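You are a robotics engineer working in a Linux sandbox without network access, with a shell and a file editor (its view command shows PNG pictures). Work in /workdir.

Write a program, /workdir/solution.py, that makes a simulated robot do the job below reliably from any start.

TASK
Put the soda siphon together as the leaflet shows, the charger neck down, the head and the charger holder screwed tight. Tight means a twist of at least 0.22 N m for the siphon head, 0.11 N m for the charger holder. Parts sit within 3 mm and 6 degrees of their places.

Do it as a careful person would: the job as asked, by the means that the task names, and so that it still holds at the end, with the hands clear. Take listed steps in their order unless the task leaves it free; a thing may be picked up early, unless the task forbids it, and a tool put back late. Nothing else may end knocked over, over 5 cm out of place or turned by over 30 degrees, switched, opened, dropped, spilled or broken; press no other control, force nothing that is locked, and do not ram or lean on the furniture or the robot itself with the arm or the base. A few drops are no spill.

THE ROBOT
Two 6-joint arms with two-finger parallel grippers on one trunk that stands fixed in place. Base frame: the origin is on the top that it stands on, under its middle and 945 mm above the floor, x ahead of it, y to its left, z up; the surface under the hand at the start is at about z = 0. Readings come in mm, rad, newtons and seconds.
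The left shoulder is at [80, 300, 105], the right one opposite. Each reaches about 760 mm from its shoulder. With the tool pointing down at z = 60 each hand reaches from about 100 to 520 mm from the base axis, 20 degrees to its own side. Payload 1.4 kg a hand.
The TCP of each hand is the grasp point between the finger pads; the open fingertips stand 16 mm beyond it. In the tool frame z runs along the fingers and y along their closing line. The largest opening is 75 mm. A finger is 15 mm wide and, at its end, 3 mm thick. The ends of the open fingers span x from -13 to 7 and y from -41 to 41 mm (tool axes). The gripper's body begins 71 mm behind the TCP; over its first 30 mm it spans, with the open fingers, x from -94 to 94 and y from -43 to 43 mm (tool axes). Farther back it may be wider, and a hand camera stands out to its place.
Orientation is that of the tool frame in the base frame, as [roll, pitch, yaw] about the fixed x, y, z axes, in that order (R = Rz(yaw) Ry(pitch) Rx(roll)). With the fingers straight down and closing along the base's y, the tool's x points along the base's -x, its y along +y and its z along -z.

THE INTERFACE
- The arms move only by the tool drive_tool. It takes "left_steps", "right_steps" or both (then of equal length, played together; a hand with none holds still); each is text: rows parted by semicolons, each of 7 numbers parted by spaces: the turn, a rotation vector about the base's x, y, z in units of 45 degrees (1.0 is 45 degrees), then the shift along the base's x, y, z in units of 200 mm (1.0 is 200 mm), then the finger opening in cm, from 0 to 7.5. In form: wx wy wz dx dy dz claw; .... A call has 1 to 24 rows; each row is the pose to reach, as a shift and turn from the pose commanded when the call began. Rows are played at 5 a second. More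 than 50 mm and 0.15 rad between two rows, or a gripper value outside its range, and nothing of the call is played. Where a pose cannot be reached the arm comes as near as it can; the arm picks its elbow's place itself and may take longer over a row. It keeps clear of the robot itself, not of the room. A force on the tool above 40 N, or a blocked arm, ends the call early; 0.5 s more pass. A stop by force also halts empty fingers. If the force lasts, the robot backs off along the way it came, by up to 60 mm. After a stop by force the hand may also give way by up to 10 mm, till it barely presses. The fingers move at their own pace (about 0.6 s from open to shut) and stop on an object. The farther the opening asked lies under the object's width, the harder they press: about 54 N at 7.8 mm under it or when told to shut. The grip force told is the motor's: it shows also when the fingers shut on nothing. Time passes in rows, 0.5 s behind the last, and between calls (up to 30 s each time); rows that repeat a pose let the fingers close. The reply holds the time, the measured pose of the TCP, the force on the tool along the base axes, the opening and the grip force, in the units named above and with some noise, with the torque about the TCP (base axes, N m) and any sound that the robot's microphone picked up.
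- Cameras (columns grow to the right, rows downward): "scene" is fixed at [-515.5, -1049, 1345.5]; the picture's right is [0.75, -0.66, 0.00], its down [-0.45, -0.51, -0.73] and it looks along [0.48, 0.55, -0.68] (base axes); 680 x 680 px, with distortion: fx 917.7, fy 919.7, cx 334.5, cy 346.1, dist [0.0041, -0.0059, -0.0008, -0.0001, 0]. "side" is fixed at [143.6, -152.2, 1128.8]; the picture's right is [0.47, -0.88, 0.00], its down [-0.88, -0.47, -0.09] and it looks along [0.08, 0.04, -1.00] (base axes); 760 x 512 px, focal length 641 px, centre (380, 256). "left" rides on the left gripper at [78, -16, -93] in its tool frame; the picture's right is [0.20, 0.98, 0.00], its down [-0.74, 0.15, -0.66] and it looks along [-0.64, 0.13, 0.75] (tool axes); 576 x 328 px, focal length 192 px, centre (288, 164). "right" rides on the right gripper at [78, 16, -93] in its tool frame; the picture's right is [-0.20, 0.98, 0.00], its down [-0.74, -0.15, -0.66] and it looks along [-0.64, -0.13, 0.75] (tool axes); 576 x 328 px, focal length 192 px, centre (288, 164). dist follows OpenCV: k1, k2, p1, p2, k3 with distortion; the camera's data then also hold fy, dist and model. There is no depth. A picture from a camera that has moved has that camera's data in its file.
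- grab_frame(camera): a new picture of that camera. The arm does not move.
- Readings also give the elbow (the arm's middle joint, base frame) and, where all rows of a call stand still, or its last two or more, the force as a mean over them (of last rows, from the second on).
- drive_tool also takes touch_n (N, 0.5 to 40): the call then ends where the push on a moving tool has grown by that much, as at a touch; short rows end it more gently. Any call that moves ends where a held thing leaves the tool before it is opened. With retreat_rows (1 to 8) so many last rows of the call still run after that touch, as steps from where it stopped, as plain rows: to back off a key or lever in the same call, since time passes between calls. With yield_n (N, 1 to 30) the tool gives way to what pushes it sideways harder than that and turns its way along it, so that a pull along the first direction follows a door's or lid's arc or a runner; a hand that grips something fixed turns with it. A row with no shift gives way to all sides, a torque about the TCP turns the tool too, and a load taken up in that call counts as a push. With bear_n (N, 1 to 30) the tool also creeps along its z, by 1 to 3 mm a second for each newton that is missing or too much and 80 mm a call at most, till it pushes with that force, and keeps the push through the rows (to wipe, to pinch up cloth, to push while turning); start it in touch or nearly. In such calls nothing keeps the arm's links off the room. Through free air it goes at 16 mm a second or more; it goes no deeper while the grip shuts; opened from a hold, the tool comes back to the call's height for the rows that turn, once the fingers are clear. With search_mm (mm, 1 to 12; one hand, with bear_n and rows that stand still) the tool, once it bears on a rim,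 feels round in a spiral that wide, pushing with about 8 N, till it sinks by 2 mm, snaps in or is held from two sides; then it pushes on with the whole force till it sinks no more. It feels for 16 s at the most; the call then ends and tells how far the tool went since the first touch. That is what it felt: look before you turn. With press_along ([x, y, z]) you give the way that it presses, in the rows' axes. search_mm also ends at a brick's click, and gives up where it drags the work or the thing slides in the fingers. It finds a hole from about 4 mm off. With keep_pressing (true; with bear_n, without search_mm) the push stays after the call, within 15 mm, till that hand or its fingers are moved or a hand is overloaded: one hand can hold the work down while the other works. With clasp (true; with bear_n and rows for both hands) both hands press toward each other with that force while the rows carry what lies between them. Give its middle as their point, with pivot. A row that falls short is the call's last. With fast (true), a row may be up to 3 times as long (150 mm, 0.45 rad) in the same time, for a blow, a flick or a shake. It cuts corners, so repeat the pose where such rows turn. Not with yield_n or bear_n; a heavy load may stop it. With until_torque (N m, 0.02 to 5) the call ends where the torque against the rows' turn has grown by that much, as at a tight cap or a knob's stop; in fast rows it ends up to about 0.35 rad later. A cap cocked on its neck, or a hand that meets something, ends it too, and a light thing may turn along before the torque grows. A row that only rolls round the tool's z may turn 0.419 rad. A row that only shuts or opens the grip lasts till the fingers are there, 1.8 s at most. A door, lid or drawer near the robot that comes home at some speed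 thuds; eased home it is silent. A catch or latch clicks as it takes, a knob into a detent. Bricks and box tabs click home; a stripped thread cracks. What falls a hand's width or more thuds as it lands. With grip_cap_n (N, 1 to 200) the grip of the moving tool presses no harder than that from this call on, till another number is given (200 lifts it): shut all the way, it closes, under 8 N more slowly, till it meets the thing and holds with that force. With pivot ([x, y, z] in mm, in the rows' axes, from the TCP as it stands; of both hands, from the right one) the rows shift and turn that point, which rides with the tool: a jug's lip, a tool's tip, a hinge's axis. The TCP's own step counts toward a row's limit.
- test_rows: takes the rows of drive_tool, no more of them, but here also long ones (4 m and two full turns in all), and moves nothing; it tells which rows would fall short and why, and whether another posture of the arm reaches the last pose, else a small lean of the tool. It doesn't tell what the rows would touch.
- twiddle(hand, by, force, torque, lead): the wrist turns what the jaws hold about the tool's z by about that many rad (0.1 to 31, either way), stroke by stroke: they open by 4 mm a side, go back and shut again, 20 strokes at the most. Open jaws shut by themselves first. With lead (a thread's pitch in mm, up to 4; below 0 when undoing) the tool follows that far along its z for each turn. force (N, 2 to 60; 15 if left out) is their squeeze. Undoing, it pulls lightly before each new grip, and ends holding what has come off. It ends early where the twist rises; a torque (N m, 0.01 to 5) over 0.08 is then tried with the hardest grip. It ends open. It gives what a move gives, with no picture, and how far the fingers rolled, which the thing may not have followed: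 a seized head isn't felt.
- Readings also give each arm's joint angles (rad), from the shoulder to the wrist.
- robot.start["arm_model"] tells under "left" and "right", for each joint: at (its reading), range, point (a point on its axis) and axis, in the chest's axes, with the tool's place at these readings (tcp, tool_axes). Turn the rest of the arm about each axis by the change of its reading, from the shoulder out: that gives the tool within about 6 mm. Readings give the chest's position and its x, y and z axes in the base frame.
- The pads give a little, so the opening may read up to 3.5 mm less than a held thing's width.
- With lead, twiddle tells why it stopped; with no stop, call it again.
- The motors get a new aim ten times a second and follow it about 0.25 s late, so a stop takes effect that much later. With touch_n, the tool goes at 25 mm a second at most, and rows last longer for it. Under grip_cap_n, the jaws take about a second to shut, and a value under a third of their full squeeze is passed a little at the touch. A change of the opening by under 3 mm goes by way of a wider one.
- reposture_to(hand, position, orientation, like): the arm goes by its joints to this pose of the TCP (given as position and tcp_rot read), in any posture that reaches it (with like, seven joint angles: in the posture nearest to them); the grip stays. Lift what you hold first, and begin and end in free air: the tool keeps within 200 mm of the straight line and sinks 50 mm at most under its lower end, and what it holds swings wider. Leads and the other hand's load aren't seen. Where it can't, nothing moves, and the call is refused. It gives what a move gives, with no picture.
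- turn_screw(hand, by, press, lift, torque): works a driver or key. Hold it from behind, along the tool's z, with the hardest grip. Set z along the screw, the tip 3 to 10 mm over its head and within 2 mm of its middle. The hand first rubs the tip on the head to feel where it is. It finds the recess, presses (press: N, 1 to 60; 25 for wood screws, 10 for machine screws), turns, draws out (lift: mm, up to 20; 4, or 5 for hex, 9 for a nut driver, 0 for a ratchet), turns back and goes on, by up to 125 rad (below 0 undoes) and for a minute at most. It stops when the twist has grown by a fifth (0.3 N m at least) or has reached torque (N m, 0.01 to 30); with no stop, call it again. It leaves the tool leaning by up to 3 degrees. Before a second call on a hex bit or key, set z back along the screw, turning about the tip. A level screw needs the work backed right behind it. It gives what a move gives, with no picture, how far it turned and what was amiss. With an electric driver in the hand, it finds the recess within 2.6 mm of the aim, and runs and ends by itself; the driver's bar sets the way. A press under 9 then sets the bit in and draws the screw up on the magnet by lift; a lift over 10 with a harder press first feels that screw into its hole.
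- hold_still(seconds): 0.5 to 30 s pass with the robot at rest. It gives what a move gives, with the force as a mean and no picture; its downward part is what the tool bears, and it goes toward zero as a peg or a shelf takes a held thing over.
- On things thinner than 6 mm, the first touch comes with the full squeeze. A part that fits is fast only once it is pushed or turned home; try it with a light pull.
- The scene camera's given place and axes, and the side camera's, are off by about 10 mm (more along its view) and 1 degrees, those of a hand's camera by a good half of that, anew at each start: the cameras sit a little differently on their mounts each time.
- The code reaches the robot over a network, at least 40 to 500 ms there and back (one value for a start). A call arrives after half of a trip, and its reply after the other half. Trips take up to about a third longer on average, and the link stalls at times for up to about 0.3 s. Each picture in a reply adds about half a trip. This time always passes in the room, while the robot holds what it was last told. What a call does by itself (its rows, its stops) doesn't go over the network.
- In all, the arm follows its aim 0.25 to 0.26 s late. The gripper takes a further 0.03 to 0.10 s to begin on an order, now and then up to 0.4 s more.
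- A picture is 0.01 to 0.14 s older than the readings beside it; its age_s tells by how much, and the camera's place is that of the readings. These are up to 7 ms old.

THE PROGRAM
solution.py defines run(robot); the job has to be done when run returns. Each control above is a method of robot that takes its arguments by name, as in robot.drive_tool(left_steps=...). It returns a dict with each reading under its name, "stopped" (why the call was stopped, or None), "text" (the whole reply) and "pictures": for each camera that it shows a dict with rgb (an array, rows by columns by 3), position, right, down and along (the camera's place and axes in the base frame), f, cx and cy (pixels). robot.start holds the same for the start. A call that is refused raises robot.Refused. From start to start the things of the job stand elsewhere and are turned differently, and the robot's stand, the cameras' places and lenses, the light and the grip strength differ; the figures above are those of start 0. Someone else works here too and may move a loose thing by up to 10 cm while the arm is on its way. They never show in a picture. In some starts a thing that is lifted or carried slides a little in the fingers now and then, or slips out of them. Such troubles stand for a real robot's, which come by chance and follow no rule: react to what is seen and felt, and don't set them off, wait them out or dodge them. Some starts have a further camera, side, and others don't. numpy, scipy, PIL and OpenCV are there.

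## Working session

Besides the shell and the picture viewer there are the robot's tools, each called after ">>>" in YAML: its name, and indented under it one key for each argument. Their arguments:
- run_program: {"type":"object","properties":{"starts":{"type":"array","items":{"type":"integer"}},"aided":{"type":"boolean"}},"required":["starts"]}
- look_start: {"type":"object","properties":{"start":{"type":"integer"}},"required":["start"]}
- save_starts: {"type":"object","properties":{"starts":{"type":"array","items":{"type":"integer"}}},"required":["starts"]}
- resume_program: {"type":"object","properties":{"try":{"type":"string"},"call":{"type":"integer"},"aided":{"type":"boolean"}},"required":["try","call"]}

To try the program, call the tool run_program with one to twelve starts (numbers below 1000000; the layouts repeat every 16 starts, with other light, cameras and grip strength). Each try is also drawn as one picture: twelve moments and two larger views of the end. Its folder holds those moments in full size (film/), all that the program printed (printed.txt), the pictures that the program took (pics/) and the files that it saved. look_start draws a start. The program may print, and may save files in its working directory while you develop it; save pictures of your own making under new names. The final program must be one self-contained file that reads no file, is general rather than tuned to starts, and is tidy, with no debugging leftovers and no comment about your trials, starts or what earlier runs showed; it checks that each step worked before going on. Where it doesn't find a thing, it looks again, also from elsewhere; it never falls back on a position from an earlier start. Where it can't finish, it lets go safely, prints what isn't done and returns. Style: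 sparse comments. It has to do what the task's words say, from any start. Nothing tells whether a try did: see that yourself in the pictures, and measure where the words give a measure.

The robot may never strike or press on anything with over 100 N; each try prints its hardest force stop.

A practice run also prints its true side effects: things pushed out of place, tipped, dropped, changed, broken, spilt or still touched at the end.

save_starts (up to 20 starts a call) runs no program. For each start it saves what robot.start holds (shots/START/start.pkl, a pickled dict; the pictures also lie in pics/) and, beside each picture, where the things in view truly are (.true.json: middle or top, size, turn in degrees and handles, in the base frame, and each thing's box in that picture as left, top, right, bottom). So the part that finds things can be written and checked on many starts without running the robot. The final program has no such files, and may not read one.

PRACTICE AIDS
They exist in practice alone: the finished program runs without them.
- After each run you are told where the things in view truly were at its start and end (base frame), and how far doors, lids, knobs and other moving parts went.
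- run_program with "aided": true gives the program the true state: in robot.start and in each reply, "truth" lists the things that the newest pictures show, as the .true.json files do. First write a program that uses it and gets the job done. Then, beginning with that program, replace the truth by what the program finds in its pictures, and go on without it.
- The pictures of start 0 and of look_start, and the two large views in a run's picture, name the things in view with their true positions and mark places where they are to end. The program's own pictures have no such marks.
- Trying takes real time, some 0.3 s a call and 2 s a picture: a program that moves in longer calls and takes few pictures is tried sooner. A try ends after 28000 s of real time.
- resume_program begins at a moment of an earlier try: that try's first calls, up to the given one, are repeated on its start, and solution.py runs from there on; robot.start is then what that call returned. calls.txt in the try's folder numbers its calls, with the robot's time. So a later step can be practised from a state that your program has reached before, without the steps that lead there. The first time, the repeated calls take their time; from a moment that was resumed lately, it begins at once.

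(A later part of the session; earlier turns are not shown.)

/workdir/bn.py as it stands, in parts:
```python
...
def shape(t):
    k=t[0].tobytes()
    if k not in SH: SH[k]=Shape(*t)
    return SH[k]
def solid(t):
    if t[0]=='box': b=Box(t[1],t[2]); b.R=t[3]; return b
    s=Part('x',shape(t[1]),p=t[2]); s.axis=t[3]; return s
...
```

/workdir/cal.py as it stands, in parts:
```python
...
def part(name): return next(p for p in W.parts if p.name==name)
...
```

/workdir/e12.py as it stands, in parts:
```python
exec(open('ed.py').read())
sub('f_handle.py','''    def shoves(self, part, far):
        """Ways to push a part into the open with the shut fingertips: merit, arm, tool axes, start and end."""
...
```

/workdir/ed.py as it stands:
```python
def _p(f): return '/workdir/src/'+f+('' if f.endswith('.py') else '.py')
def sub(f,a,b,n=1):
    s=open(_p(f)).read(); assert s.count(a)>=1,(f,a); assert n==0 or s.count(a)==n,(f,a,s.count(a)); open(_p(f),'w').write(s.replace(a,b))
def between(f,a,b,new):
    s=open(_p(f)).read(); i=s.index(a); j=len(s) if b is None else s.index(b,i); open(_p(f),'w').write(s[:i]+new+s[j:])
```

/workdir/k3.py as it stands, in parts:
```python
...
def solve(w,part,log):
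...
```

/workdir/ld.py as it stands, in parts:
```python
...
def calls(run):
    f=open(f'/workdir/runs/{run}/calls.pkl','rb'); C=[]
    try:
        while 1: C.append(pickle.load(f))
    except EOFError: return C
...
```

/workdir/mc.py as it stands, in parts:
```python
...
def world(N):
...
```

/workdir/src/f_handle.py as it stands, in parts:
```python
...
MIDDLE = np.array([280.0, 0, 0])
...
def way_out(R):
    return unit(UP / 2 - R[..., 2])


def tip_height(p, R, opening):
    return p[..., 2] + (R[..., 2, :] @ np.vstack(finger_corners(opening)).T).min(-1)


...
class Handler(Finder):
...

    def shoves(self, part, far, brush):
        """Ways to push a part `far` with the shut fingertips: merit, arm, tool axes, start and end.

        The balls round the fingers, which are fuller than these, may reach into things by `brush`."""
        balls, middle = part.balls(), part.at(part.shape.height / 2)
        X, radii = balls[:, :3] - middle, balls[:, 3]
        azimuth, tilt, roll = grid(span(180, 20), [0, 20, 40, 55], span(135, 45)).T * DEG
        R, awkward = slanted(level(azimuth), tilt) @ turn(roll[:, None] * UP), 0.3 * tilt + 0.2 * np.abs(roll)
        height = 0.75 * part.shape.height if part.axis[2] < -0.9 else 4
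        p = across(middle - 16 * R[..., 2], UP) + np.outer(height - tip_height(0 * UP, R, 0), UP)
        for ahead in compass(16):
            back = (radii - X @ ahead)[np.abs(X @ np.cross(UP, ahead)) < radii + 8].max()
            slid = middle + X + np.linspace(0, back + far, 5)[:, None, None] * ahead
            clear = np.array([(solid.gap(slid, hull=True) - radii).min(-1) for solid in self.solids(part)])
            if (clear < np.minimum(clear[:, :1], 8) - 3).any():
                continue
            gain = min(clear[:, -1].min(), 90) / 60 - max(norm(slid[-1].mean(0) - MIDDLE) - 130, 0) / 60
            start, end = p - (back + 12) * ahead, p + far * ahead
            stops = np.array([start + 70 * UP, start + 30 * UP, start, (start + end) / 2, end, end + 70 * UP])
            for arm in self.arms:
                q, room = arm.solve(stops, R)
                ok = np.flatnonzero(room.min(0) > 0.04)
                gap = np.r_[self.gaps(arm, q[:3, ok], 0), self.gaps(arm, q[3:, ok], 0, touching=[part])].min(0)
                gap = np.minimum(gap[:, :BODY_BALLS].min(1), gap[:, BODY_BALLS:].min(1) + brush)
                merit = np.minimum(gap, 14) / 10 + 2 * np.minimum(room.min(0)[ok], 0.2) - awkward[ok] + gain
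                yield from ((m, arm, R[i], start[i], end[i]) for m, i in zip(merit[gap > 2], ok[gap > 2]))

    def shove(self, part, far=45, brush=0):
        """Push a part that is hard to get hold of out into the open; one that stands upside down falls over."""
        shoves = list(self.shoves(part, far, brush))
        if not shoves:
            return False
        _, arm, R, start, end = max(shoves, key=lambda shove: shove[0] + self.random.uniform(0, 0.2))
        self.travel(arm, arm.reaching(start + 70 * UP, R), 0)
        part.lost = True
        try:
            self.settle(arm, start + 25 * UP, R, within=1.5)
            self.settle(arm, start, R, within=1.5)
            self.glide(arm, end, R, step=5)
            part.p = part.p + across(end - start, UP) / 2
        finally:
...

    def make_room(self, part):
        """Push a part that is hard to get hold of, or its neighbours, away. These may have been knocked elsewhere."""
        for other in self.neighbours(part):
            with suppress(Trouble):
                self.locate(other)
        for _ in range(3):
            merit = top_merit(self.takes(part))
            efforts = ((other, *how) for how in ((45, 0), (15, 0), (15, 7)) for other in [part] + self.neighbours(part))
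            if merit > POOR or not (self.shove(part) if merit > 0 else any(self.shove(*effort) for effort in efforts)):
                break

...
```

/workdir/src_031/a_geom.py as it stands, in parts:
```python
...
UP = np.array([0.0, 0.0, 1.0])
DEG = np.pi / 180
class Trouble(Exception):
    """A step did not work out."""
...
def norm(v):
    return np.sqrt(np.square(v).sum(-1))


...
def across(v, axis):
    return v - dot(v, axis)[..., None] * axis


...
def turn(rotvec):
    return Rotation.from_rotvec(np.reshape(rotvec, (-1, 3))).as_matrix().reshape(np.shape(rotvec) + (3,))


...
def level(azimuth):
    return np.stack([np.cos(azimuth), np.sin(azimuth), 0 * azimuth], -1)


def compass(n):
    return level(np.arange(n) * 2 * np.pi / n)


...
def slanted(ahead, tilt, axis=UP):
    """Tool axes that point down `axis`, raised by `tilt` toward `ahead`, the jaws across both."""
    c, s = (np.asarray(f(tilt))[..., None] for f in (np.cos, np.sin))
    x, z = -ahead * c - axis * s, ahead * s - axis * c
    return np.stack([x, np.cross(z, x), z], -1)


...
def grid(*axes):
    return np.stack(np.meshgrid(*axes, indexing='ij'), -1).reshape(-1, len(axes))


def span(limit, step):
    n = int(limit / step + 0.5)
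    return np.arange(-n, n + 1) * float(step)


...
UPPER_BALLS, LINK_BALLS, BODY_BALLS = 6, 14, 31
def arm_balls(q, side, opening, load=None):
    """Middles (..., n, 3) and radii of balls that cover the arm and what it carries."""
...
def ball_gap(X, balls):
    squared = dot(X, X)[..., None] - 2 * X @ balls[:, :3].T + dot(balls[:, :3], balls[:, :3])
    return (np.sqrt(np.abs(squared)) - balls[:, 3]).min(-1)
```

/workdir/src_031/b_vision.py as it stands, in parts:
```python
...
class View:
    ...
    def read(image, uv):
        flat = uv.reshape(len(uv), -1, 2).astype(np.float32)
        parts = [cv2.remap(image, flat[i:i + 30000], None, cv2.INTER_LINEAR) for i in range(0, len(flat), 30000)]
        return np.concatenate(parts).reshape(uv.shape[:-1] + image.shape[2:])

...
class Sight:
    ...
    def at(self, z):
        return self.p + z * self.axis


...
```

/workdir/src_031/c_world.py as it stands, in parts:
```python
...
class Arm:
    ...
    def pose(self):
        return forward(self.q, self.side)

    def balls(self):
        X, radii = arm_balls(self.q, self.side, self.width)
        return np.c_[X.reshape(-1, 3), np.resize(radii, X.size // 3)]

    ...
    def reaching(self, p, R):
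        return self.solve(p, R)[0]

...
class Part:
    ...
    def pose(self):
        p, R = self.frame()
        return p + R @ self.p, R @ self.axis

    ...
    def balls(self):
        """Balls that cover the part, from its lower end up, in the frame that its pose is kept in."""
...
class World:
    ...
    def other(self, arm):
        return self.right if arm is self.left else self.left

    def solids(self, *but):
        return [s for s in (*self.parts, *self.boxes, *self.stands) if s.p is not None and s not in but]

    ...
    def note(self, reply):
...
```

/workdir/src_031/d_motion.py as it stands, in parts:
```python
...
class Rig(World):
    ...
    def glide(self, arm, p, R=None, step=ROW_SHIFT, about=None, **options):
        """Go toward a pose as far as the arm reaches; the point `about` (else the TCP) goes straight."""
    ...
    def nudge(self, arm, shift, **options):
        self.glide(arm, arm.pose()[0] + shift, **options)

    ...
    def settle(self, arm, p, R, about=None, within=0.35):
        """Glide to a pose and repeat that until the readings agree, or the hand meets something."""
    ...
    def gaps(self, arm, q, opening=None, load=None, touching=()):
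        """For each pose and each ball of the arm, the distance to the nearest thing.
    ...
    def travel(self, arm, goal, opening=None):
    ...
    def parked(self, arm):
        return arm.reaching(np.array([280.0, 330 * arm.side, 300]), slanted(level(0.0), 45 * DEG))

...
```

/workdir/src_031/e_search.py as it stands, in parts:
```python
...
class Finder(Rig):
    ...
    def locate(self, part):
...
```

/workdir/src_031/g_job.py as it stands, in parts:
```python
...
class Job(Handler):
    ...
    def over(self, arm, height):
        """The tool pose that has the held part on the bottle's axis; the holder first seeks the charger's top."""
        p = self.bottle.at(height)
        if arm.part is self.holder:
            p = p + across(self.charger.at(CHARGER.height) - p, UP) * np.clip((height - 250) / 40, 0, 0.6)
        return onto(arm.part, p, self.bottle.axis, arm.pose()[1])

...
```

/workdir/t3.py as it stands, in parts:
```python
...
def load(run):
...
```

>>> resume_program:
  try: "031_start246"
  call: 166
  aided: true

```text
start 246: the program ran to its end; ended at 1893 s after 877 calls; force stops 0; side effects: none; picture: runs/032_start246/film.png
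truly, at the start (base frame, mm): siphon bottle middle [302.0, -42.0, 90.0], turned -67.0 degrees; measuring sleeve middle [180.0, -35.0, 30.0], turned 97.0 degrees; riser tube middle [171.0, 149.0, 91.0], turned -80.0 degrees; gas charger middle [179.0, 100.0, 68.0], turned -80.0 degrees; siphon head middle [127.0, -171.0, 32.0], turned -93.0 degrees; charger holder middle [266.0, -225.0, 33.0], turned 151.0 degrees; leaflet middle [479.0, -286.0, 133.0], turned -87.0 degrees; parts block middle [171.0, 149.0, 26.0], turned -80.0 degrees; napkin caddy middle [675.0, 365.0, -59.0], turned -90.0 degrees; short straw middle [674.0, 526.0, -51.0], turned -82.0 degrees; short straw middle [663.0, 541.0, -51.0], turned -62.0 degrees; bar spoon middle [803.0, 352.0, -9.0], turned 59.0 degrees; bar spoon middle [800.0, 345.0, -10.0], turned 89.0 degrees; round tray middle [220.0, -700.0, 12.0], turned -90.0 degrees; bar spoon middle [810.0, 353.0, -8.0], turned 42.0 degrees; glass jar middle [813.0, 343.0, 10.0], turned -70.0 degrees
truly, at the end (base frame, mm): siphon bottle middle [217.0, -1.0, 90.0], turned -75.0 degrees; measuring sleeve middle [218.0, 0.0, 159.0], turned 83.0 degrees; riser tube middle [217.0, 0.0, 114.0], turned -118.0 degrees; gas charger middle [217.0, 0.0, 249.0], turned -114.0 degrees; siphon head middle [220.0, -1.0, 203.0], turned 170.0 degrees; charger holder middle [217.0, -1.0, 257.0], turned 151.0 degrees; leaflet middle [479.0, -286.0, 133.0], turned -87.0 degrees; parts block middle [171.0, 149.0, 26.0], turned -80.0 degrees
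Working on the siphon head: neither hand can take the siphon head to its place.
Working on the siphon head: the siphon head is not where it was.
Working on the siphon head: neither hand can take the siphon head to its place.
Working on the siphon head: neither hand can take the siphon head to its place.
Working on the siphon head: the siphon head is not where it was.
Working on the siphon head: the siphon head slipped out of the left hand.
Working on the siphon head: the siphon head slipped out of the left hand.
The siphon head is in place.
The charger is in place.
The charger holder is in place.
```

```bash
cd /workdir && grep -n "TROUBLE\|>> shove\|<< shove\|>> pick\|>> put_down\|>> locate\|STOP\|SND" runs/032_start246/dev.txt | cut -c1-170 | head -90
```

```text
46:[36 87s] >> locate head t=320
71:[68 167s] >> shove head 45 0 t=395
72:[68 168s] << shove False
73:[68 168s] >> shove head 15 0 t=395
74:[68 168s] << shove False
75:[68 168s] >> shove head 15 7 t=395
76:[68 168s] << shove False
78:[68 168s] TROUBLE mount neither hand can take the siphon head to its place
80:[68 168s] >> locate head t=395
96:[78 204s] >> shove head 45 0 t=429
97:[78 204s] << shove False
98:[78 204s] >> shove head 15 0 t=429
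99:[78 205s] << shove False
100:[78 205s] >> shove head 15 7 t=429
102:[80 211s] drive l 10 d [-107.9 -222.2 -210.3] w33  P [ 112.7 -238.1  116.3] F [-0.5  0.1  1.1] Tz 0.05 0.02 g 0.0 25.6  SND left hand out of reach, approached as far 
103:[81 212s] drive l 9 d [ -3.6  -6.5 -64.7] w2  P [ 112.6 -238.1  116.2] F [ 0.3 -0.4  1.2] Tz 0.09 -0.01 g 0.0 25.8  SND left hand out of reach, approached as far as t
104:[82 213s] drive l 9 d [ -3.6  -6.5 -64.7] w2  P [ 112.5 -238.1  116.1] F [0.2 0.5 0.1] Tz 0.06 -0.01 g 0.0 25.9  SND left hand out of reach, approached as far as the 
105:[83 214s] drive l 8 d [ -3.6  -6.5 -63.6] w2  P [ 112.1 -238.3  115.2] F [-0.7  0.  -0.7] Tz 0.0 0.03 g 0.0 25.8  SND left hand out of reach, approached as far as the
106:[84 216s] drive l 8 d [ -2.5  -6.3 -62.6] w2  P [ 112.1 -238.3  115.1] F [0.9 0.4 0. ] Tz 0.04 -0.01 g 0.0 26.0  SND left hand out of reach, approached as far as the 
107:[85 217s] drive l 11 d [ -2.5  -6.6 -87.9] w2  P [ 112.1 -238.3  115.1] F [0.3 0.2 0.7] Tz 0.02 -0.01 g 0.0 25.8  SND left hand out of reach, approached as far as the
108:[86 218s] drive l 11 d [ -2.5  -6.6 -87.9] w2  P [ 112.  -238.3  115.1] F [-0.1  0.3  0.1] Tz 0.01 0.01 g 0.0 26.0  SND left hand out of reach, approached as far as t
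109:[87 219s] drive l 11 d [ -2.5  -6.6 -87.9] w2  P [ 112.  -238.3  115. ] F [0.3 0.  0.2] Tz 0.03 0.0 g 0.0 26.4  SND left hand out of reach, approached as far as the a
110:[88 220s] drive l 11 d [ -2.5  -6.6 -87.9] w2  P [ 112.  -238.3  115. ] F [-0.2  0.8  0.6] Tz 0.01 -0.01 g 0.0 26.3  SND left hand out of reach, approached as far as 
111:[89 221s] drive l 24 d [ 26.6 -75.9 -88.5] w2  P [ 111.9 -238.3  115. ] F [ 0.2 -0.6  0.1] Tz 0.02 0.01 g 0.0 26.5  SND left hand out of reach, approached as far as t
115:[92 228s] >> locate head t=452
124:[99 244s] << shove True
125:[99 244s] >> shove head t=466
126:[99 245s] << shove False
128:[99 245s] >> pick right head 66/55 az-72 t=466
136:[103 254s] TROUBLE approach the siphon head is not where it was
140:[105 259s] >> locate head t=480
156:[119 293s] >> pick left bottle 183/50 az-52 t=509
171:[132 320s] >> put_down left [210.   0.   0.] [0. 0. 1.] t=529
196:[150 363s] >> shove head 45 0 t=556
197:[150 363s] << shove False
198:[150 363s] >> shove head 15 0 t=556
199:[150 364s] << shove False
200:[150 364s] >> shove head 15 7 t=556
202:[152 370s] drive l 11 d [ -99.7 -249.7 -222.4] w25  P [ 111.8 -238.7  120.4] F [1.3 0.2 0.8] Tz 0.01 -0.03 g 0.1 43.7  SND left hand out of reach, approached as far a
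203:[153 371s] drive l 9 d [ -4.1  -9.7 -67.6] w1  P [ 111.7 -238.6  120.4] F [ 0.4 -0.1  0.4] Tz -0.02 -0.01 g 0.1 43.2  SND left hand out of reach, approached as far as
204:[154 372s] drive l 9 d [ -4.1  -9.7 -67.6] w1  P [ 111.7 -238.6  120.3] F [ 0.4 -0.3  0.7] Tz -0.03 -0.01 g 0.1 43.7  SND left hand out of reach, approached as far as
205:[155 373s] drive l 9 d [ -4.1  -9.7 -67.6] w1  P [ 111.7 -238.6  120.2] F [1.1 0.  0.2] Tz -0.01 0.01 g 0.1 43.9  SND left hand out of reach, approached as far as the
206:[156 374s] drive l 9 d [ -4.1  -9.7 -67.6] w1  P [ 111.6 -238.6  120.2] F [-0.2  0.3  0. ] Tz -0.01 -0.02 g 0.1 43.7  SND left hand out of reach, approached as far as
207:[157 375s] drive l 12 d [ -4.  -10.  -92.8] w1  P [ 111.6 -238.5  120.1] F [ 0.3 -0.3 -0.1] Tz -0.01 0.0 g 0.1 43.1  SND left hand out of reach, approached as far as 
208:[158 376s] drive l 12 d [ -2.9  -9.9 -92.8] w1  P [ 111.6 -238.5  120.1] F [ 0.   0.3 -0.4] Tz -0.02 -0.02 g 0.1 43.5  SND left hand out of reach, approached as far a
209:[159 377s] drive l 12 d [ -2.9  -9.9 -92.8] w1  P [ 111.5 -238.5  120. ] F [ 1.  -0.6  0.8] Tz 0.01 -0.03 g 0.1 43.9  SND left hand out of reach, approached as far as
210:[160 378s] drive l 12 d [ -2.9  -9.9 -92.8] w1  P [ 111.5 -238.5  120. ] F [1.  0.  0.6] Tz 0.01 0.01 g 0.1 43.2  SND left hand out of reach, approached as far as the
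211:[161 379s] drive l 13 d [ 13.3 -40.7 -46.4] w0  P [ 111.5 -238.5  119.7] F [ 1.1 -0.4  0.5] Tz -0.01 -0.02 g 0.1 43.2  SND left hand out of reach, approached as far a
215:[164 386s] >> locate head t=580
235:[189 443s] << shove True
236:[189 443s] >> shove head 45 0 t=636
237:[189 443s] << shove False
238:[189 443s] >> shove head 15 0 t=636
239:[189 443s] << shove False
240:[189 443s] >> shove head 15 7 t=636
241:[189 444s] << shove False
243:[189 444s] TROUBLE mount neither hand can take the siphon head to its place
245:[189 444s] >> locate head t=636
261:[199 477s] >> shove head 45 0 t=666
262:[199 477s] << shove False
263:[199 477s] >> shove head 15 0 t=666
265:[201 483s] drive l 11 d [ -68.  -270.9 -207.5] w29  P [ 112.8 -239.8  117.8] F [-0.5  0.7 -0.4] Tz 0.0 0.01 g 0.0 44.0  SND left hand out of reach, approached as far 
266:[202 484s] drive l 9 d [ -1.7 -13.3 -66.3] w1  P [ 112.8 -240.1  117.3] F [-0.3  1.4  0.3] Tz 0.0 0.01 g 0.0 43.5  SND left hand out of reach, approached as far as th
267:[203 485s] drive l 9 d [ -1.8 -12.9 -66. ] w1  P [ 112.8 -240.1  117.4] F [-0.4  1.1 -0.2] Tz 0.0 0.04 g 0.0 44.1  SND left hand out of reach, approached as far as th
268:[204 486s] drive l 9 d [ -1.8 -12.9 -66. ] w1  P [ 112.7 -240.1  117.4] F [-0.2  1.9  0.2] Tz 0.03 0.02 g 0.0 43.4  SND left hand out of reach, approached as far as t
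269:[205 487s] drive l 9 d [ -1.8 -12.9 -66. ] w1  P [ 112.7 -240.1  117.4] F [-0.2  0.9 -0.2] Tz 0.0 0.06 g 0.0 43.6  SND left hand out of reach, approached as far as th
270:[206 488s] drive l 12 d [ -1.7 -13.4 -91.4] w1  P [ 112.7 -240.2  117.4] F [-0.4  1.8 -0.3] Tz 0.01 0.02 g 0.0 44.1  SND left hand out of reach, approached as far as 
271:[207 489s] drive l 12 d [ -1.7 -13.4 -91.4] w1  P [ 112.7 -240.2  117.4] F [-0.1  1.4  0.3] Tz -0.01 -0.02 g 0.0 44.0  SND left hand out of reach, approached as far a
272:[208 491s] drive l 12 d [ -1.7 -13.4 -91.4] w1  P [ 112.7 -240.2  117.5] F [ 0.2  0.2 -1.2] Tz -0.02 0.0 g 0.0 43.7  SND left hand out of reach, approached as far as 
273:[209 491s] drive l 12 d [ -1.1 -13.3 -91.4] w1  P [ 112.7 -240.3  117.5] F [ 0.3  1.2 -0.6] Tz -0.04 0.0 g 0.0 43.5  SND left hand out of reach, approached as far as 
274:[210 493s] drive l 13 d [ 13.6 -42.4 -47.6] w0  P [ 112.7 -240.3  117.5] F [-0.7  1.2 -0.9] Tz 0.04 -0.02 g 0.0 43.6  SND left hand out of reach, approached as far as
278:[213 500s] >> locate head t=690
307:[247 579s] << shove True
308:[247 579s] >> shove head 45 0 t=764
309:[247 579s] << shove False
310:[247 579s] >> shove head 15 0 t=764
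311:[247 579s] << shove False
312:[247 579s] >> shove head 15 7 t=764
314:[249 586s] drive l 11 d [ -53.5 -265.9 -238.5] w22  P [ 107.2 -234.8  120.5] F [ 0.7  1.1 -0.2] Tz 0.01 -0.02 g 0.1 46.0  SND left hand out of reach, approached as fa
315:[250 587s] drive l 9 d [ -0.7 -13.6 -69.1] w1  P [ 107.2 -234.7  120.5] F [-0.4 -0.5 -0.3] Tz -0.04 0.01 g 0.1 45.8  SND left hand out of reach, approached as far as 
316:[251 588s] drive l 9 d [ -0.7 -13.6 -69.1] w1  P [ 107.2 -234.7  120.4] F [ 0.4 -0.2  0.6] Tz 0.02 -0.01 g 0.1 45.6  SND left hand out of reach, approached as far as 
317:[252 589s] drive l 9 d [ -0.7 -13.6 -69.1] w1  P [ 107.1 -234.7  120.4] F [0.7 0.1 1. ] Tz 0.0 0.01 g 0.1 46.4  SND left hand out of reach, approached as far as the a
318:[253 590s] drive l 9 d [ -0.7 -13.6 -69.1] w1  P [ 107.1 -234.7  120.3] F [1.3 0.6 1. ] Tz -0.01 -0.04 g 0.1 46.0  SND left hand out of reach, approached as far as th
319:[254 591s] drive l 12 d [ -0.5 -14.4 -94.4] w1  P [ 107.1 -234.7  120.3] F [ 0.  -0.2  1.4] Tz 0.01 -0.03 g 0.1 45.7  SND left hand out of reach, approached as far as
320:[255 592s] drive l 12 d [ -0.5 -14.4 -94.4] w1  P [ 107.1 -234.6  120.3] F [0.  0.8 1.2] Tz -0.04 0.02 g 0.1 46.0  SND left hand out of reach, approached as far as th
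321:[256 593s] drive l 12 d [ -0.5 -14.4 -94.4] w1  P [ 107.  -234.6  120.2] F [ 0.5  0.6 -0.3] Tz 0.01 0.02 g 0.1 46.0  SND left hand out of reach, approached as far as 
322:[257 594s] drive l 12 d [ -0.5 -14.4 -94.4] w1  P [ 107.  -234.6  120.2] F [-0.2  0.2 -0.2] Tz 0.0 0.0 g 0.1 45.9  SND left hand out of reach, approached as far as th
323:[258 595s] drive l 14 d [ 14.4 -45.3 -48.4] w1  P [ 107.  -234.6  120.1] F [0.3 0.1 0.2] Tz 0.03 0.0 g 0.1 45.6  SND left hand out of reach, approached as far as the 
327:[261 600s] >> locate head t=789
350:[287 660s] << shove True
```

View /workdir/runs/032_start246/film.png

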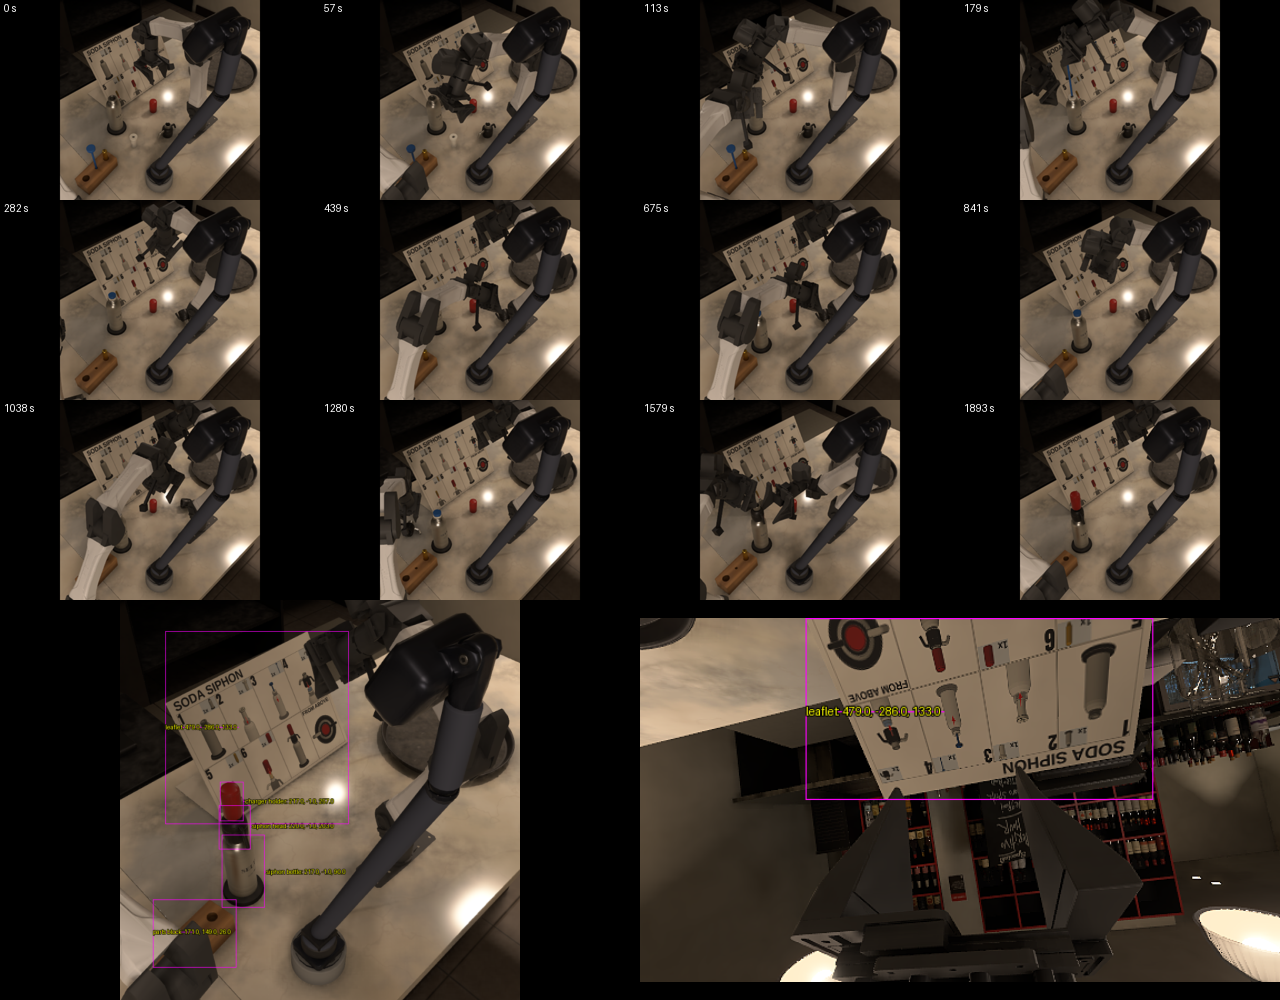

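```bash
cd /workdir && sed -n '102p;111p' runs/032_start246/dev.txt | cut -c100-420; grep -n "TROUBLE\|<< shove True\|>> pick\|>> put_down\|STOP" runs/032_start246/dev.txt | cut -c1-150 | sed -n 8,40p; grep -n "see . head True" runs/032_start246/dev.txt | grep true | sed 's/.*true//' | uniq -c | head -20; python3 - <<'EOF'
import pickle
f=open('/workdir/runs/032_start246/calls.pkl','rb')
for i in range(83):
    n,k,r=pickle.load(f)
    if i in (80,81): print([l for l in r['text'].split('\n') if 'reach' in l or 'allow' in l], r['right_joint angles'], r['left_joint angles'])
EOF
```

```text
.05 0.02 g 0.0 25.6  SND left hand out of reach, approached as far as the arm can: row 10 (row 10: the arm would meet the other arm; short by 16.0 mm and 0.017 rad)
0.01 g 0.0 26.5  SND left hand out of reach, approached as far as the arm can: row 1 (row 1: the arm would meet the other arm; short by 5.0 mm and 0.0 rad)
243:[189 444s] TROUBLE mount neither hand can take the siphon head to its place
307:[247 579s] << shove True
350:[287 660s] << shove True
358:[287 661s] TROUBLE mount neither hand can take the siphon head to its place
380:[298 687s] >> pick right head 66/55 az-78 t=871
388:[302 695s] TROUBLE approach the siphon head is not where it was
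443:[342 787s] << shove True
464:[359 827s] << shove True
485:[376 866s] << shove True
487:[376 867s] >> pick right head 63/90 az-129 t=1046
503:[390 889s] >> put_down right [ 237.7 -157.3   26.6] [ 0.7  0.7 -0.1] t=1065
522:[406 926s] >> pick left head 59/90 az46 t=1092
542:[424 956s] drive l 11 d [-40.  129.1 306.3] w67  P [287.2 -82.4 270.6] F [-0.4 -0.5 -1.7] Tz -0.03 -0.02 g 0.0 0.0 STOP stopped in row 8 (left han
543:[424 956s] TROUBLE travel the siphon head slipped out of the left hand
589:[458 1031s] << shove True
607:[473 1068s] << shove True
626:[488 1106s] << shove True
628:[488 1106s] >> pick left head 63/118 az-47 t=1273
643:[502 1129s] drive l 5 d [ 0.2  0.9 39.4] w0  P [384.7  23.7  59.7] F [0.6 0.3 0. ] Tz 0.02 -0.01 g 0.0 45.6 STOP stopped in row 5 (left hand): the
644:[502 1129s] TROUBLE pick the siphon head slipped out of the left hand
667:[516 1158s] >> pick left head 63/118 az-44 t=1323
680:[527 1178s] >> put_down left [282.7 112.3  26.6] [ 0.7 -0.7 -0.1] t=1337
696:[540 1203s] >> pick right head 63/90 az-45 t=1355
890:[680 1767s] >> pick left charger 52/50 az-38 t=1592
966:[725 1843s] >> pick right holder 50/55 az60 t=1647
      1  [173.0, -358.0, 22.0] 97 s1.8
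      1  [173.0, -358.0, 22.0] 97 s1.0
      1  [173.0, -358.0, 22.0] 97 s0.9
      1  [173.0, -358.0, 22.0] 97 s0.4
      1  [173.0, -359.0, 59.0] 97 s0.5
      1  [273.0, -135.0, 53.0] 97 s0.8
      1  [275.0, -135.0, 22.0] 94 s2.1
      1  [276.0, -134.0, 22.0] 97 s0.3
      1  [276.0, -134.0, 22.0] 97 s0.8
      1  [276.0, -134.0, 22.0] 97 s1.1
      2  [276.0, -134.0, 22.0] 97 s0.6
      1  [277.0, -134.0, 58.0] 97 s3.1
      1  [365.0, 49.0, 22.0] 97 s0.6
      1  [365.0, 49.0, 22.0] 97 s0.5
      1  [365.0, 49.0, 22.0] 97 s1.2
      1  [365.0, 50.0, 22.0] 96 s0.9
      2  [366.0, 45.0, 22.0] 97 s0.8
      1  [366.0, 45.0, 22.0] 97 s1.4
      1  [366.0, 45.0, 22.0] 96 s0.9
      1  [365.0, 46.0, 55.0] 97 s0.8
['left hand out of reach, approached as far as the arm can: row 10 (row 10: the arm would meet the other arm; short by 16.0 mm and 0.017 rad)', "left joints allow a turn about the tool's z of: [0.0, -0.873]"] [-0.216, -0.487, 0.0, 1.576, 1.241, 1.442, -0.14] [1.274, 0.565, 0.0, 1.419, 0.326, 0.93, 0.211]
['left hand out of reach, approached as far as the arm can: row 1 (row 1: the arm would meet the other arm; short by 7.0 mm and 0.0 rad)', "left joints allow a turn about the tool's z of: [0.0, -0.873]"] [-0.216, -0.487, 0.0, 1.576, 1.239, 1.442, -0.14] [1.274, 0.565, 0.0, 1.419, 0.326, 0.93, 0.211]
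```

```bash
cd /workdir && sed -n 412,487p runs/032_start246/dev.txt | grep -v "   see\|travel\|find" | cut -c1-150 | head -50; cat > k7.py <<'EOF'
from mc import *
w=world(6); f=open('/workdir/runs/032_start246/calls.pkl','rb')
for i in range(400):
    n,k,r=pickle.load(f)
    if n=='drive_tool' and 'meet' in r['text'] and i in (81,153,202,250) or n=='drive_tool' and 'meet' in r['text'] and i>262:
        w.note(r); a=w.left if 'left_steps' in k else w.right; B=a.balls(); O=w.other(a).balls(); D=norm(B[:,None,:3]-O[None,:,:3])-B[:,3,None]-O[:,3]
        print(i,a.name,'%.0f'%D.min(),np.unravel_index(D.argmin(),D.shape),[l[55:] for l in r['text'].split('\n') if 'reach' in l])
EOF
python3 k7.py; grep -h -o "(row [0-9]*: [a-z' ]*;" runs/0[23]*/dev.txt | sed 's/row [0-9]*//' | sort | uniq -c
```

```text
[320 739s] SEAT riser tube dz -0.5 top off [-0.3  0. ] lean [0.1 1.3]
[320 739s] << seated True
[321 742s] drive l 13 d [ 60.2 242.6  98.9] w79  P [288.8 318.4 300.4] F [ 0.2  0.3 -1.2] Tz 0.01 0.01 g 75.0 0.2  
[321 742s] >> shove head 45 0 t=924
[321 743s] << shove False
[321 743s] >> shove head 15 0 t=924
[321 743s] << shove False
[321 743s] >> shove head 15 7 t=924
[322 747s] drive l 11 d [ -53.7 -320.8   20.6] w74  P [235.9   0.6 322.3] F [-1.6  1.3 -3.5] Tz -0.02 0.01 g 0.1 41.4  
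[323 749s] drive l 11 d [-121.3 -242.2 -221.7] w21  P [ 116.1 -244.8  108.1] F [-0.5  2.4  0.2] Tz -0.06 0.01 g 0.1 41.4  
[324 751s] drive l 8 d [ -3.7   6.5 -59. ] w2  P [ 114.4 -239.1   60.8] F [0.4 0.3 1.2] Tz -0.02 -0.01 g 0.1 41.4  SND left hand out of reach, approac
[325 752s] drive l 2 d [-8.3  1.3 -8. ] w1  P [ 114.3 -239.1   60.8] F [0.4 0.3 0.1] Tz -0.05 0.01 g 0.1 41.2  SND left hand out of reach, approached 
[326 754s] drive l 2 d [-8.3  1.3 -8. ] w1  P [ 114.3 -239.1   60.7] F [ 0.5 -0.1  1.2] Tz -0.04 -0.02 g 0.1 41.6  SND left hand out of reach, approac
[327 754s] drive l 2 d [-8.3  1.3 -8. ] w1  P [ 114.3 -239.    60.6] F [1.3 0.3 0. ] Tz 0.02 -0.04 g 0.1 41.1  SND left hand out of reach, approached 
[328 755s] drive l 5 d [ -8.2   0.7 -33.3] w1  P [ 114.3 -239.    60.6] F [-0.1 -0.2  0.2] Tz 0.0 -0.02 g 0.1 42.0  SND left hand out of reach, approa
[329 756s] drive l 5 d [ -8.2   0.7 -33.3] w1  P [ 114.2 -239.    60.5] F [ 0.4 -0.9  0. ] Tz 0.02 0.0 g 0.1 41.5  SND left hand out of reach, approac
[330 757s] drive l 5 d [ -8.2   0.7 -33.3] w1  P [ 114.2 -239.    60.5] F [ 0.3 -0.5  0.3] Tz -0.02 -0.02 g 0.1 41.4  SND left hand out of reach, appr
[331 758s] drive l 5 d [ -8.2   0.7 -33.3] w1  P [ 114.2 -239.    60.4] F [0.4 0.4 0.5] Tz -0.01 0.0 g 0.1 41.4  SND left hand out of reach, approache
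[332 762s] drive l 17 d [ 20.8 -71.4 -32.2] w1  P [ 133.3 -312.7   44.3] F [-2.   6.4  1. ] Tz 0.03 -0.01 g 0.1 41.2  
[333 764s] drive l 4 d [-2.7  0.3 79.4] w1  P [ 131.6 -308.7   74.9] F [-0.2  1.5 -0.6] Tz -0.01 -0.02 g 0.1 40.8  SND left hand out of reach, approac
[334 769s] drive l 14 d [190.1 300.7 307.9] w44  P [322.6  -9.9 392.4] F [ 1.4 -0.9  3.1] Tz 0.02 0.0 g 74.7 0.0  SND the right upper arm leant on som
[335 772s] drive l 14 d [-35.7 333.3 -72.5] w60  P [285.3 324.4 319.8] F [-0.2 -0.3  1.8] Tz 0.02 0.01 g 74.7 0.1  
[335 772s] >> locate head t=954
[336 774s] drive l 10 d [ -60.2 -221.6  -22.2] w68  P [225.2 100.9 295.8] F [0.7 0.4 0.3] Tz 0.0 -0.03 g 74.7 0.0  
[337 777s] drive l 9 d [ -90.9 -282.9  -95.2] w14  P [ 134.9 -177.6  199.3] F [-0.6  3.  -0.8] Tz -0.06 -0.02 g 74.7 0.0  
[339 780s] drive l 2 d [-30.5  -9.2   3.5] w11  P [ 105.5 -187.7  205.4] F [ 0.3  4.4 -2.9] Tz -0.05 0.0 g 74.7 0.1  
[341 784s] drive l 9 d [137.1 256.   78.1] w30  P [240.5  65.4 284.1] F [ 0.3 -1.4  2.1] Tz 0.06 0.01 g 74.7 0.0  
[342 786s] drive l 8 d [ 50.3 258.7  32. ] w42  P [292.  323.7 312.9] F [-0.3 -1.2  1.6] Tz 0.03 -0.01 g 74.7 0.0  
[342 787s] << shove True
[342 787s] >> shove head 45 0 t=967
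[343 790s] drive r 10 d [-127.2  -74.5  -68.5] w63  P [ 163.4 -409.9  242.2] F [-0.4  0.1 -1.3] Tz 0.03 0.02 g 32.9 0.1  
[344 793s] drive r 10 d [ -39.8  -21.6 -155.5] w61  P [ 124.9 -431.3   87.4] F [ 1.  -0.4  0.4] Tz -0.05 0.02 g 0.0 0.0  
[345 794s] drive r 6 d [ -0.2  -0.2 -45.6] w0  P [ 124.6 -432.1   41.7] F [0.8 0.4 0.8] Tz 0.03 0.03 g 0.0 0.1  
[346 795s] drive r 1 d [-0.9  0.8 -0.7] w0  P [ 123.8 -431.8   40.2] F [0.4 0.  1. ] Tz -0.02 0.04 g 0.0 0.1  
[347 796s] drive r 1 d [-0.3  1.1  0.1] w0  P [ 123.3 -431.3   39.4] F [ 0.9 -1.1 -0.1] Tz -0.01 0.01 g 0.0 0.1  
[348 797s] drive r 3 d [  0.1  -0.1 -24.4] w0  P [ 123.  -431.1   16.5] F [ 0.9 -0.3  0.2] Tz -0.01 0.02 g 0.0 0.1  
[349 803s] drive r 23 d [ 48.9 105.5  -1.1] w2  P [ 172.3 -328.    14. ] F [-1.1 -0.1  0. ] Tz 0.04 0.04 g 0.0 0.0  
[350 806s] drive r 4 d [-0.6 -2.4 69.1] w0  P [ 170.9 -327.5   81.1] F [-0.1  0.2 -0.6] Tz -0.02 0.02 g 0.0 0.1  
[351 809s] drive r 10 d [105.8  -4.5 180.7] w63  P [ 275.7 -332.1  262.6] F [ 0.7 -0.7  0.4] Tz -0.01 0.02 g 74.6 0.0  
[352 811s] drive r 9 d [12.1 -2.9 45.3] w60  P [ 288.  -334.1  307.9] F [1.  0.  2.8] Tz -0.03 0.03 g 74.6 0.1  
[352 811s] >> locate head t=992
[353 814s] drive l 9 d [ -68.5 -278.7   -8.9] w50  P [224.4  46.8 302.3] F [-0.2  1.8 -3.1] Tz -0.05 -0.01 g 74.7 0.0  
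[354 815s] drive l 8 d [ -47.4 -224.3 -132.5] w32  P [ 177. -176.  174.] F [ 0.4  1.9 -0.6] Tz 0.02 0.0 g 74.7 0.1  
[356 821s] drive l 3 d [-51.6 -12.9  -0.4] w19  P [ 124.9 -190.1  174. ] F [ 1.3  5.8 -2.6] Tz -0.05 -0.05 g 74.7 0.0  
[358 825s] drive l 9 d [129.1 243.1 133.8] w9  P [255.2  49.6 306.1] F [ 0.2 -0.7  1. ] Tz 0.0 0.01 g 74.7 0.1  
[359 827s] drive l 9 d [ 38.1 272.    6.4] w56  P [291.4 322.4 309.4] F [-0.7 -1.2 -1.3] Tz 0.0 -0.01 g 74.7 0.0  
[359 827s] << shove True
[359 827s] >> shove head 45 0 t=1006
[360 830s] drive l 10 d [ -28.8 -336.4   -1.3] w61  P [265.4 -11.1 314.2] F [-0.2  0.   0.4] Tz 0.05 -0.01 g 0.0 40.6  
[361 833s] drive l 10 d [-133.2 -200.5 -210.8] w22  P [ 130.3 -212.   104.3] F [ 0.5 -0.6  1.1] Tz -0.04 0.0 g 0.0 40.2  
81 left 11 (np.int64(46), np.int64(0)) ['n: row 1 (row 1: the arm would meet the other arm; short by 7.0 mm and 0.0 rad)']
153 left 10 (np.int64(46), np.int64(0)) ['n: row 1 (row 1: the arm would meet the other arm; short by 9.0 mm and 0.0 rad)']
202 left 9 (np.int64(46), np.int64(0)) ['n: row 1 (row 1: the arm would meet the other arm; short by 7.0 mm and 0.0 rad)']
250 left 12 (np.int64(46), np.int64(0)) ['n: row 1 (row 1: the arm would meet the other arm; short by 8.0 mm and 0.0 rad)']
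324 left 24 (np.int64(44), np.int64(0)) ["n: row 7 (row 7: the arm would meet the robot's body; short by 7.0 mm and 0.0 rad)"]
325 left 24 (np.int64(44), np.int64(0)) ["n: row 1 (row 1: the arm would meet the robot's body; short by 5.0 mm and 0.0 rad)"]
326 left 24 (np.int64(44), np.int64(0)) ["n: row 1 (row 1: the arm would meet the robot's body; short by 6.0 mm and 0.0 rad)"]
327 left 24 (np.int64(44), np.int64(0)) ["n: row 1 (row 1: the arm would meet the robot's body; short by 6.0 mm and 0.0 rad)"]
328 left 24 (np.int64(44), np.int64(0)) ["n: row 1 (row 1: the arm would meet the robot's body; short by 6.0 mm and 0.0 rad)"]
329 left 24 (np.int64(44), np.int64(0)) ["n: row 1 (row 1: the arm would meet the robot's body; short by 6.0 mm and 0.0 rad)"]
330 left 24 (np.int64(44), np.int64(0)) ["n: row 1 (row 1: the arm would meet the robot's body; short by 6.0 mm and 0.0 rad)"]
331 left 24 (np.int64(44), np.int64(0)) ["n: row 1 (row 1: the arm would meet the robot's body; short by 8.0 mm and 0.0 rad)"]
333 left 0 (np.int64(42), np.int64(0)) ['n: row 3 (row 3: the arm would meet the other arm; short by 4.0 mm and 0.0 rad)']
382 right 409 (np.int64(5), np.int64(5)) ["an: row 3 (row 3: the arm would meet the robot's body; short by 4.0 mm and 0.0 rad)"]
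383 right 409 (np.int64(5), np.int64(5)) ["an: row 1 (row 1: the arm would meet the robot's body; short by 3.0 mm and 0.0 rad)"]
384 right 409 (np.int64(5), np.int64(5)) ["an: row 1 (row 1: the arm would meet the robot's body; short by 3.0 mm and 0.0 rad)"]
     41 (: the arm would meet the other arm;
     11 (: the arm would meet the robot's body;
```

```bash
cd /workdir && grep -h "leant" runs/032_start246/dev.txt | cut -c1-420; echo; grep -l "leant" runs/0*/dev.txt; echo; grep -c "would meet" runs/0*/dev.txt | grep -v ":0"; sed -n '/^\[38[1-4] /p' runs/032_start246/dev.txt | cut -c1-220
```

```text
[334 769s] drive l 14 d [190.1 300.7 307.9] w44  P [322.6  -9.9 392.4] F [ 1.4 -0.9  3.1] Tz 0.02 0.0 g 74.7 0.0  SND the right upper arm leant on something, up to 5 N

runs/032_start246/dev.txt

runs/018_start208/dev.txt:24
runs/032_start246/dev.txt:52
[381 877s]    see r head True q0.69 n164 sh [-0.8  1.8  0.8] rot [ 0.7 -0.6 -0. ] est [ 157.8 -355.7   22.6] [-36.2 -44. ] true [173.0, -358.0, 22.0] 97 s1.0
[382 878s] drive r 3 d [ -1.6   3.3 -22.5] w1  P [ 138.8 -392.9   23.3] F [1.  0.2 0.5] Tz -0.04 0.01 g 41.8 0.1  SND right hand out of reach, approached as far as the arm can: row 3 (row 3: the arm would meet the robot'
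[383 879s] drive r 1 d [-0.4  0.3 -3.4] w0  P [ 138.9 -392.7   23.3] F [0.2 0.7 0. ] Tz -0.02 0.02 g 41.8 0.1  SND right hand out of reach, approached as far as the arm can: row 1 (row 1: the arm would meet the robot's b
[384 880s] drive r 1 d [-0.3 -0.2 -3.5] w0  P [ 138.8 -392.7   23.3] F [0.3 0.3 0.6] Tz -0.02 0.05 g 41.8 0.0  SND right hand out of reach, approached as far as the arm can: row 1 (row 1: the arm would meet the robot's b
```

```bash
cd /workdir && cat > e13.py <<'EOF'
exec(open('ed.py').read())
between('f_handle.py','    def shoves(self, part, far, brush):','    def make_room(self, part):','''    def shoves(self, part, far, brush):
        """Ways to push a part `far` with the shut fingertips: merit, arm, tool axes, start and end.

        The balls round the fingers, which are fuller than these, may reach into things by `brush`."""
        balls, middle = part.balls(), part.at(part.shape.height / 2)
        X, radii = balls[:, :3] - middle, balls[:, 3]
        azimuth, tilt, roll = grid(span(180, 20), [0, 20, 40, 55], span(135, 45)).T * DEG
        R, awkward = slanted(level(azimuth), tilt) @ turn(roll[:, None] * UP), 0.3 * tilt + 0.2 * np.abs(roll)
        height = 0.75 * part.shape.height if part.axis[2] < -0.9 else np.clip(part.shape.radius - 8, 4, middle[2])
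        p, out = across(middle - 16 * R[..., 2], UP) + np.outer(height - tip_height(0 * UP, R, 0), UP), way_out(R)
        for ahead in compass(16):
            back = (radii - X @ ahead)[np.abs(X @ np.cross(UP, ahead)) < radii + 8].max()
            slid = middle + X + np.linspace(0, back + far, 5)[:, None, None] * ahead
            clear = np.array([(solid.gap(slid, hull=True) - radii).min(-1) for solid in self.solids(part)])
            if (clear < np.minimum(clear[:, :1], 8) - 3).any():
                continue
            gain = min(clear[:, -1].min(), 90) / 60 - max(norm(slid[-1].mean(0) - MIDDLE) - 130, 0) / 60
            start, end = p - (back + 12) * ahead, p + far * ahead
            stops = np.array([start + 75 * out, start + 30 * out, start, (start + end) / 2, end, end + 75 * out])
            for arm in self.arms:
                q, room = arm.solve(stops, R)
                ok = np.flatnonzero(room.min(0) > 0.04)
                gap = np.r_[self.gaps(arm, q[:3, ok], 0), self.gaps(arm, q[3:, ok], 0, touching=[part])].min(0)
                gap = np.minimum(gap[:, :BODY_BALLS].min(1), gap[:, BODY_BALLS:].min(1) + brush)
                mine, sizes = arm_balls(q[:, ok], arm.side, 0)
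                gap = np.minimum(gap, (ball_gap(mine, self.other(arm).balls()) - sizes).min((0, 2)) - 12)
                merit = np.minimum(gap, 14) / 10 + 2 * np.minimum(room.min(0)[ok], 0.2) - awkward[ok] + gain
                yield from ((m, arm, R[i], start[i], end[i]) for m, i in zip(merit[gap > 2], ok[gap > 2]))

    def shove(self, part, far=45, brush=0):
        """Push a part that is hard to get hold of out into the open; one that stands upside down falls over."""
        shoves = list(self.shoves(part, far, brush))
        if not shoves:
            return False
        _, arm, R, start, end = max(shoves, key=lambda shove: shove[0] + self.random.uniform(0, 0.2))
        self.travel(arm, arm.reaching(start + 75 * way_out(R), R), 0)
        part.lost = True
        try:
            self.settle(arm, start + 25 * way_out(R), R, within=1.5)
            self.settle(arm, start, R, within=1.5)
            if arm.pose()[0][2] > start[2] + 15:
                raise Trouble(f'the {arm.name} hand does not get down beside the {part.name}')
            self.glide(arm, end, R, step=5)
            part.p = part.p + across(end - start, UP) / 2
        finally:
            self.nudge(arm, 75 * way_out(R), step=18)
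            self.travel(arm, self.parked(arm))
        self.locate(part)
        return True

''')
EOF
python3 e13.py; export OMP_NUM_THREADS=1; python3 k3.py 0 > v/k0.txt 2>&1 & python3 k3.py 1 > v/k1.txt 2>&1; wait; cat v/k0.txt v/k1.txt
```

```text
7 n head [ 598.  -134.9] az-58 - | 15 holder [591.3  -0.8] az93 - l-113:77 l45:79 l-113:77 l23:71 | 15 sleeve [ 211.8 -161.1] az155 siphon head | 10 sleeve [ 478.6 -164.1] az-19 - | 3 n head [551.1 -70.9] az-156 - l23:77 l-113:83 l0:48 | 10 harger [161.9 256.5] az3 - | 3 harger [ 453.  -101.4] az-147 leaflet l0:75 l-23:69 l-113:43 | 
 695 230 Counter({'-': 5, 'siphon head': 1, 'leaflet': 1}) 7 192s
246 True ['l-90:40', 'l-67:46', 'r45:67', 'r90:79']
4 r tube [608.9 158.4] az69 - l-90:129 | 7 r tube [ 607.5 -401.8] az24 - | 10 sleeve [ 86.6 149.7] az76 - | 6 harger [140.9 246.1] az148 - | 7 r tube [ 587.2 -388.1] az46 - | 8 sleeve [119.2 269.4] az68 plate | 2 holder [ 115.7 -320.7] az85 plate | 
 694 220 Counter({'-': 5, 'plate': 2}) 7 122s
246 True ['l-90:40', 'l-67:46', 'r45:67', 'r90:79']
```

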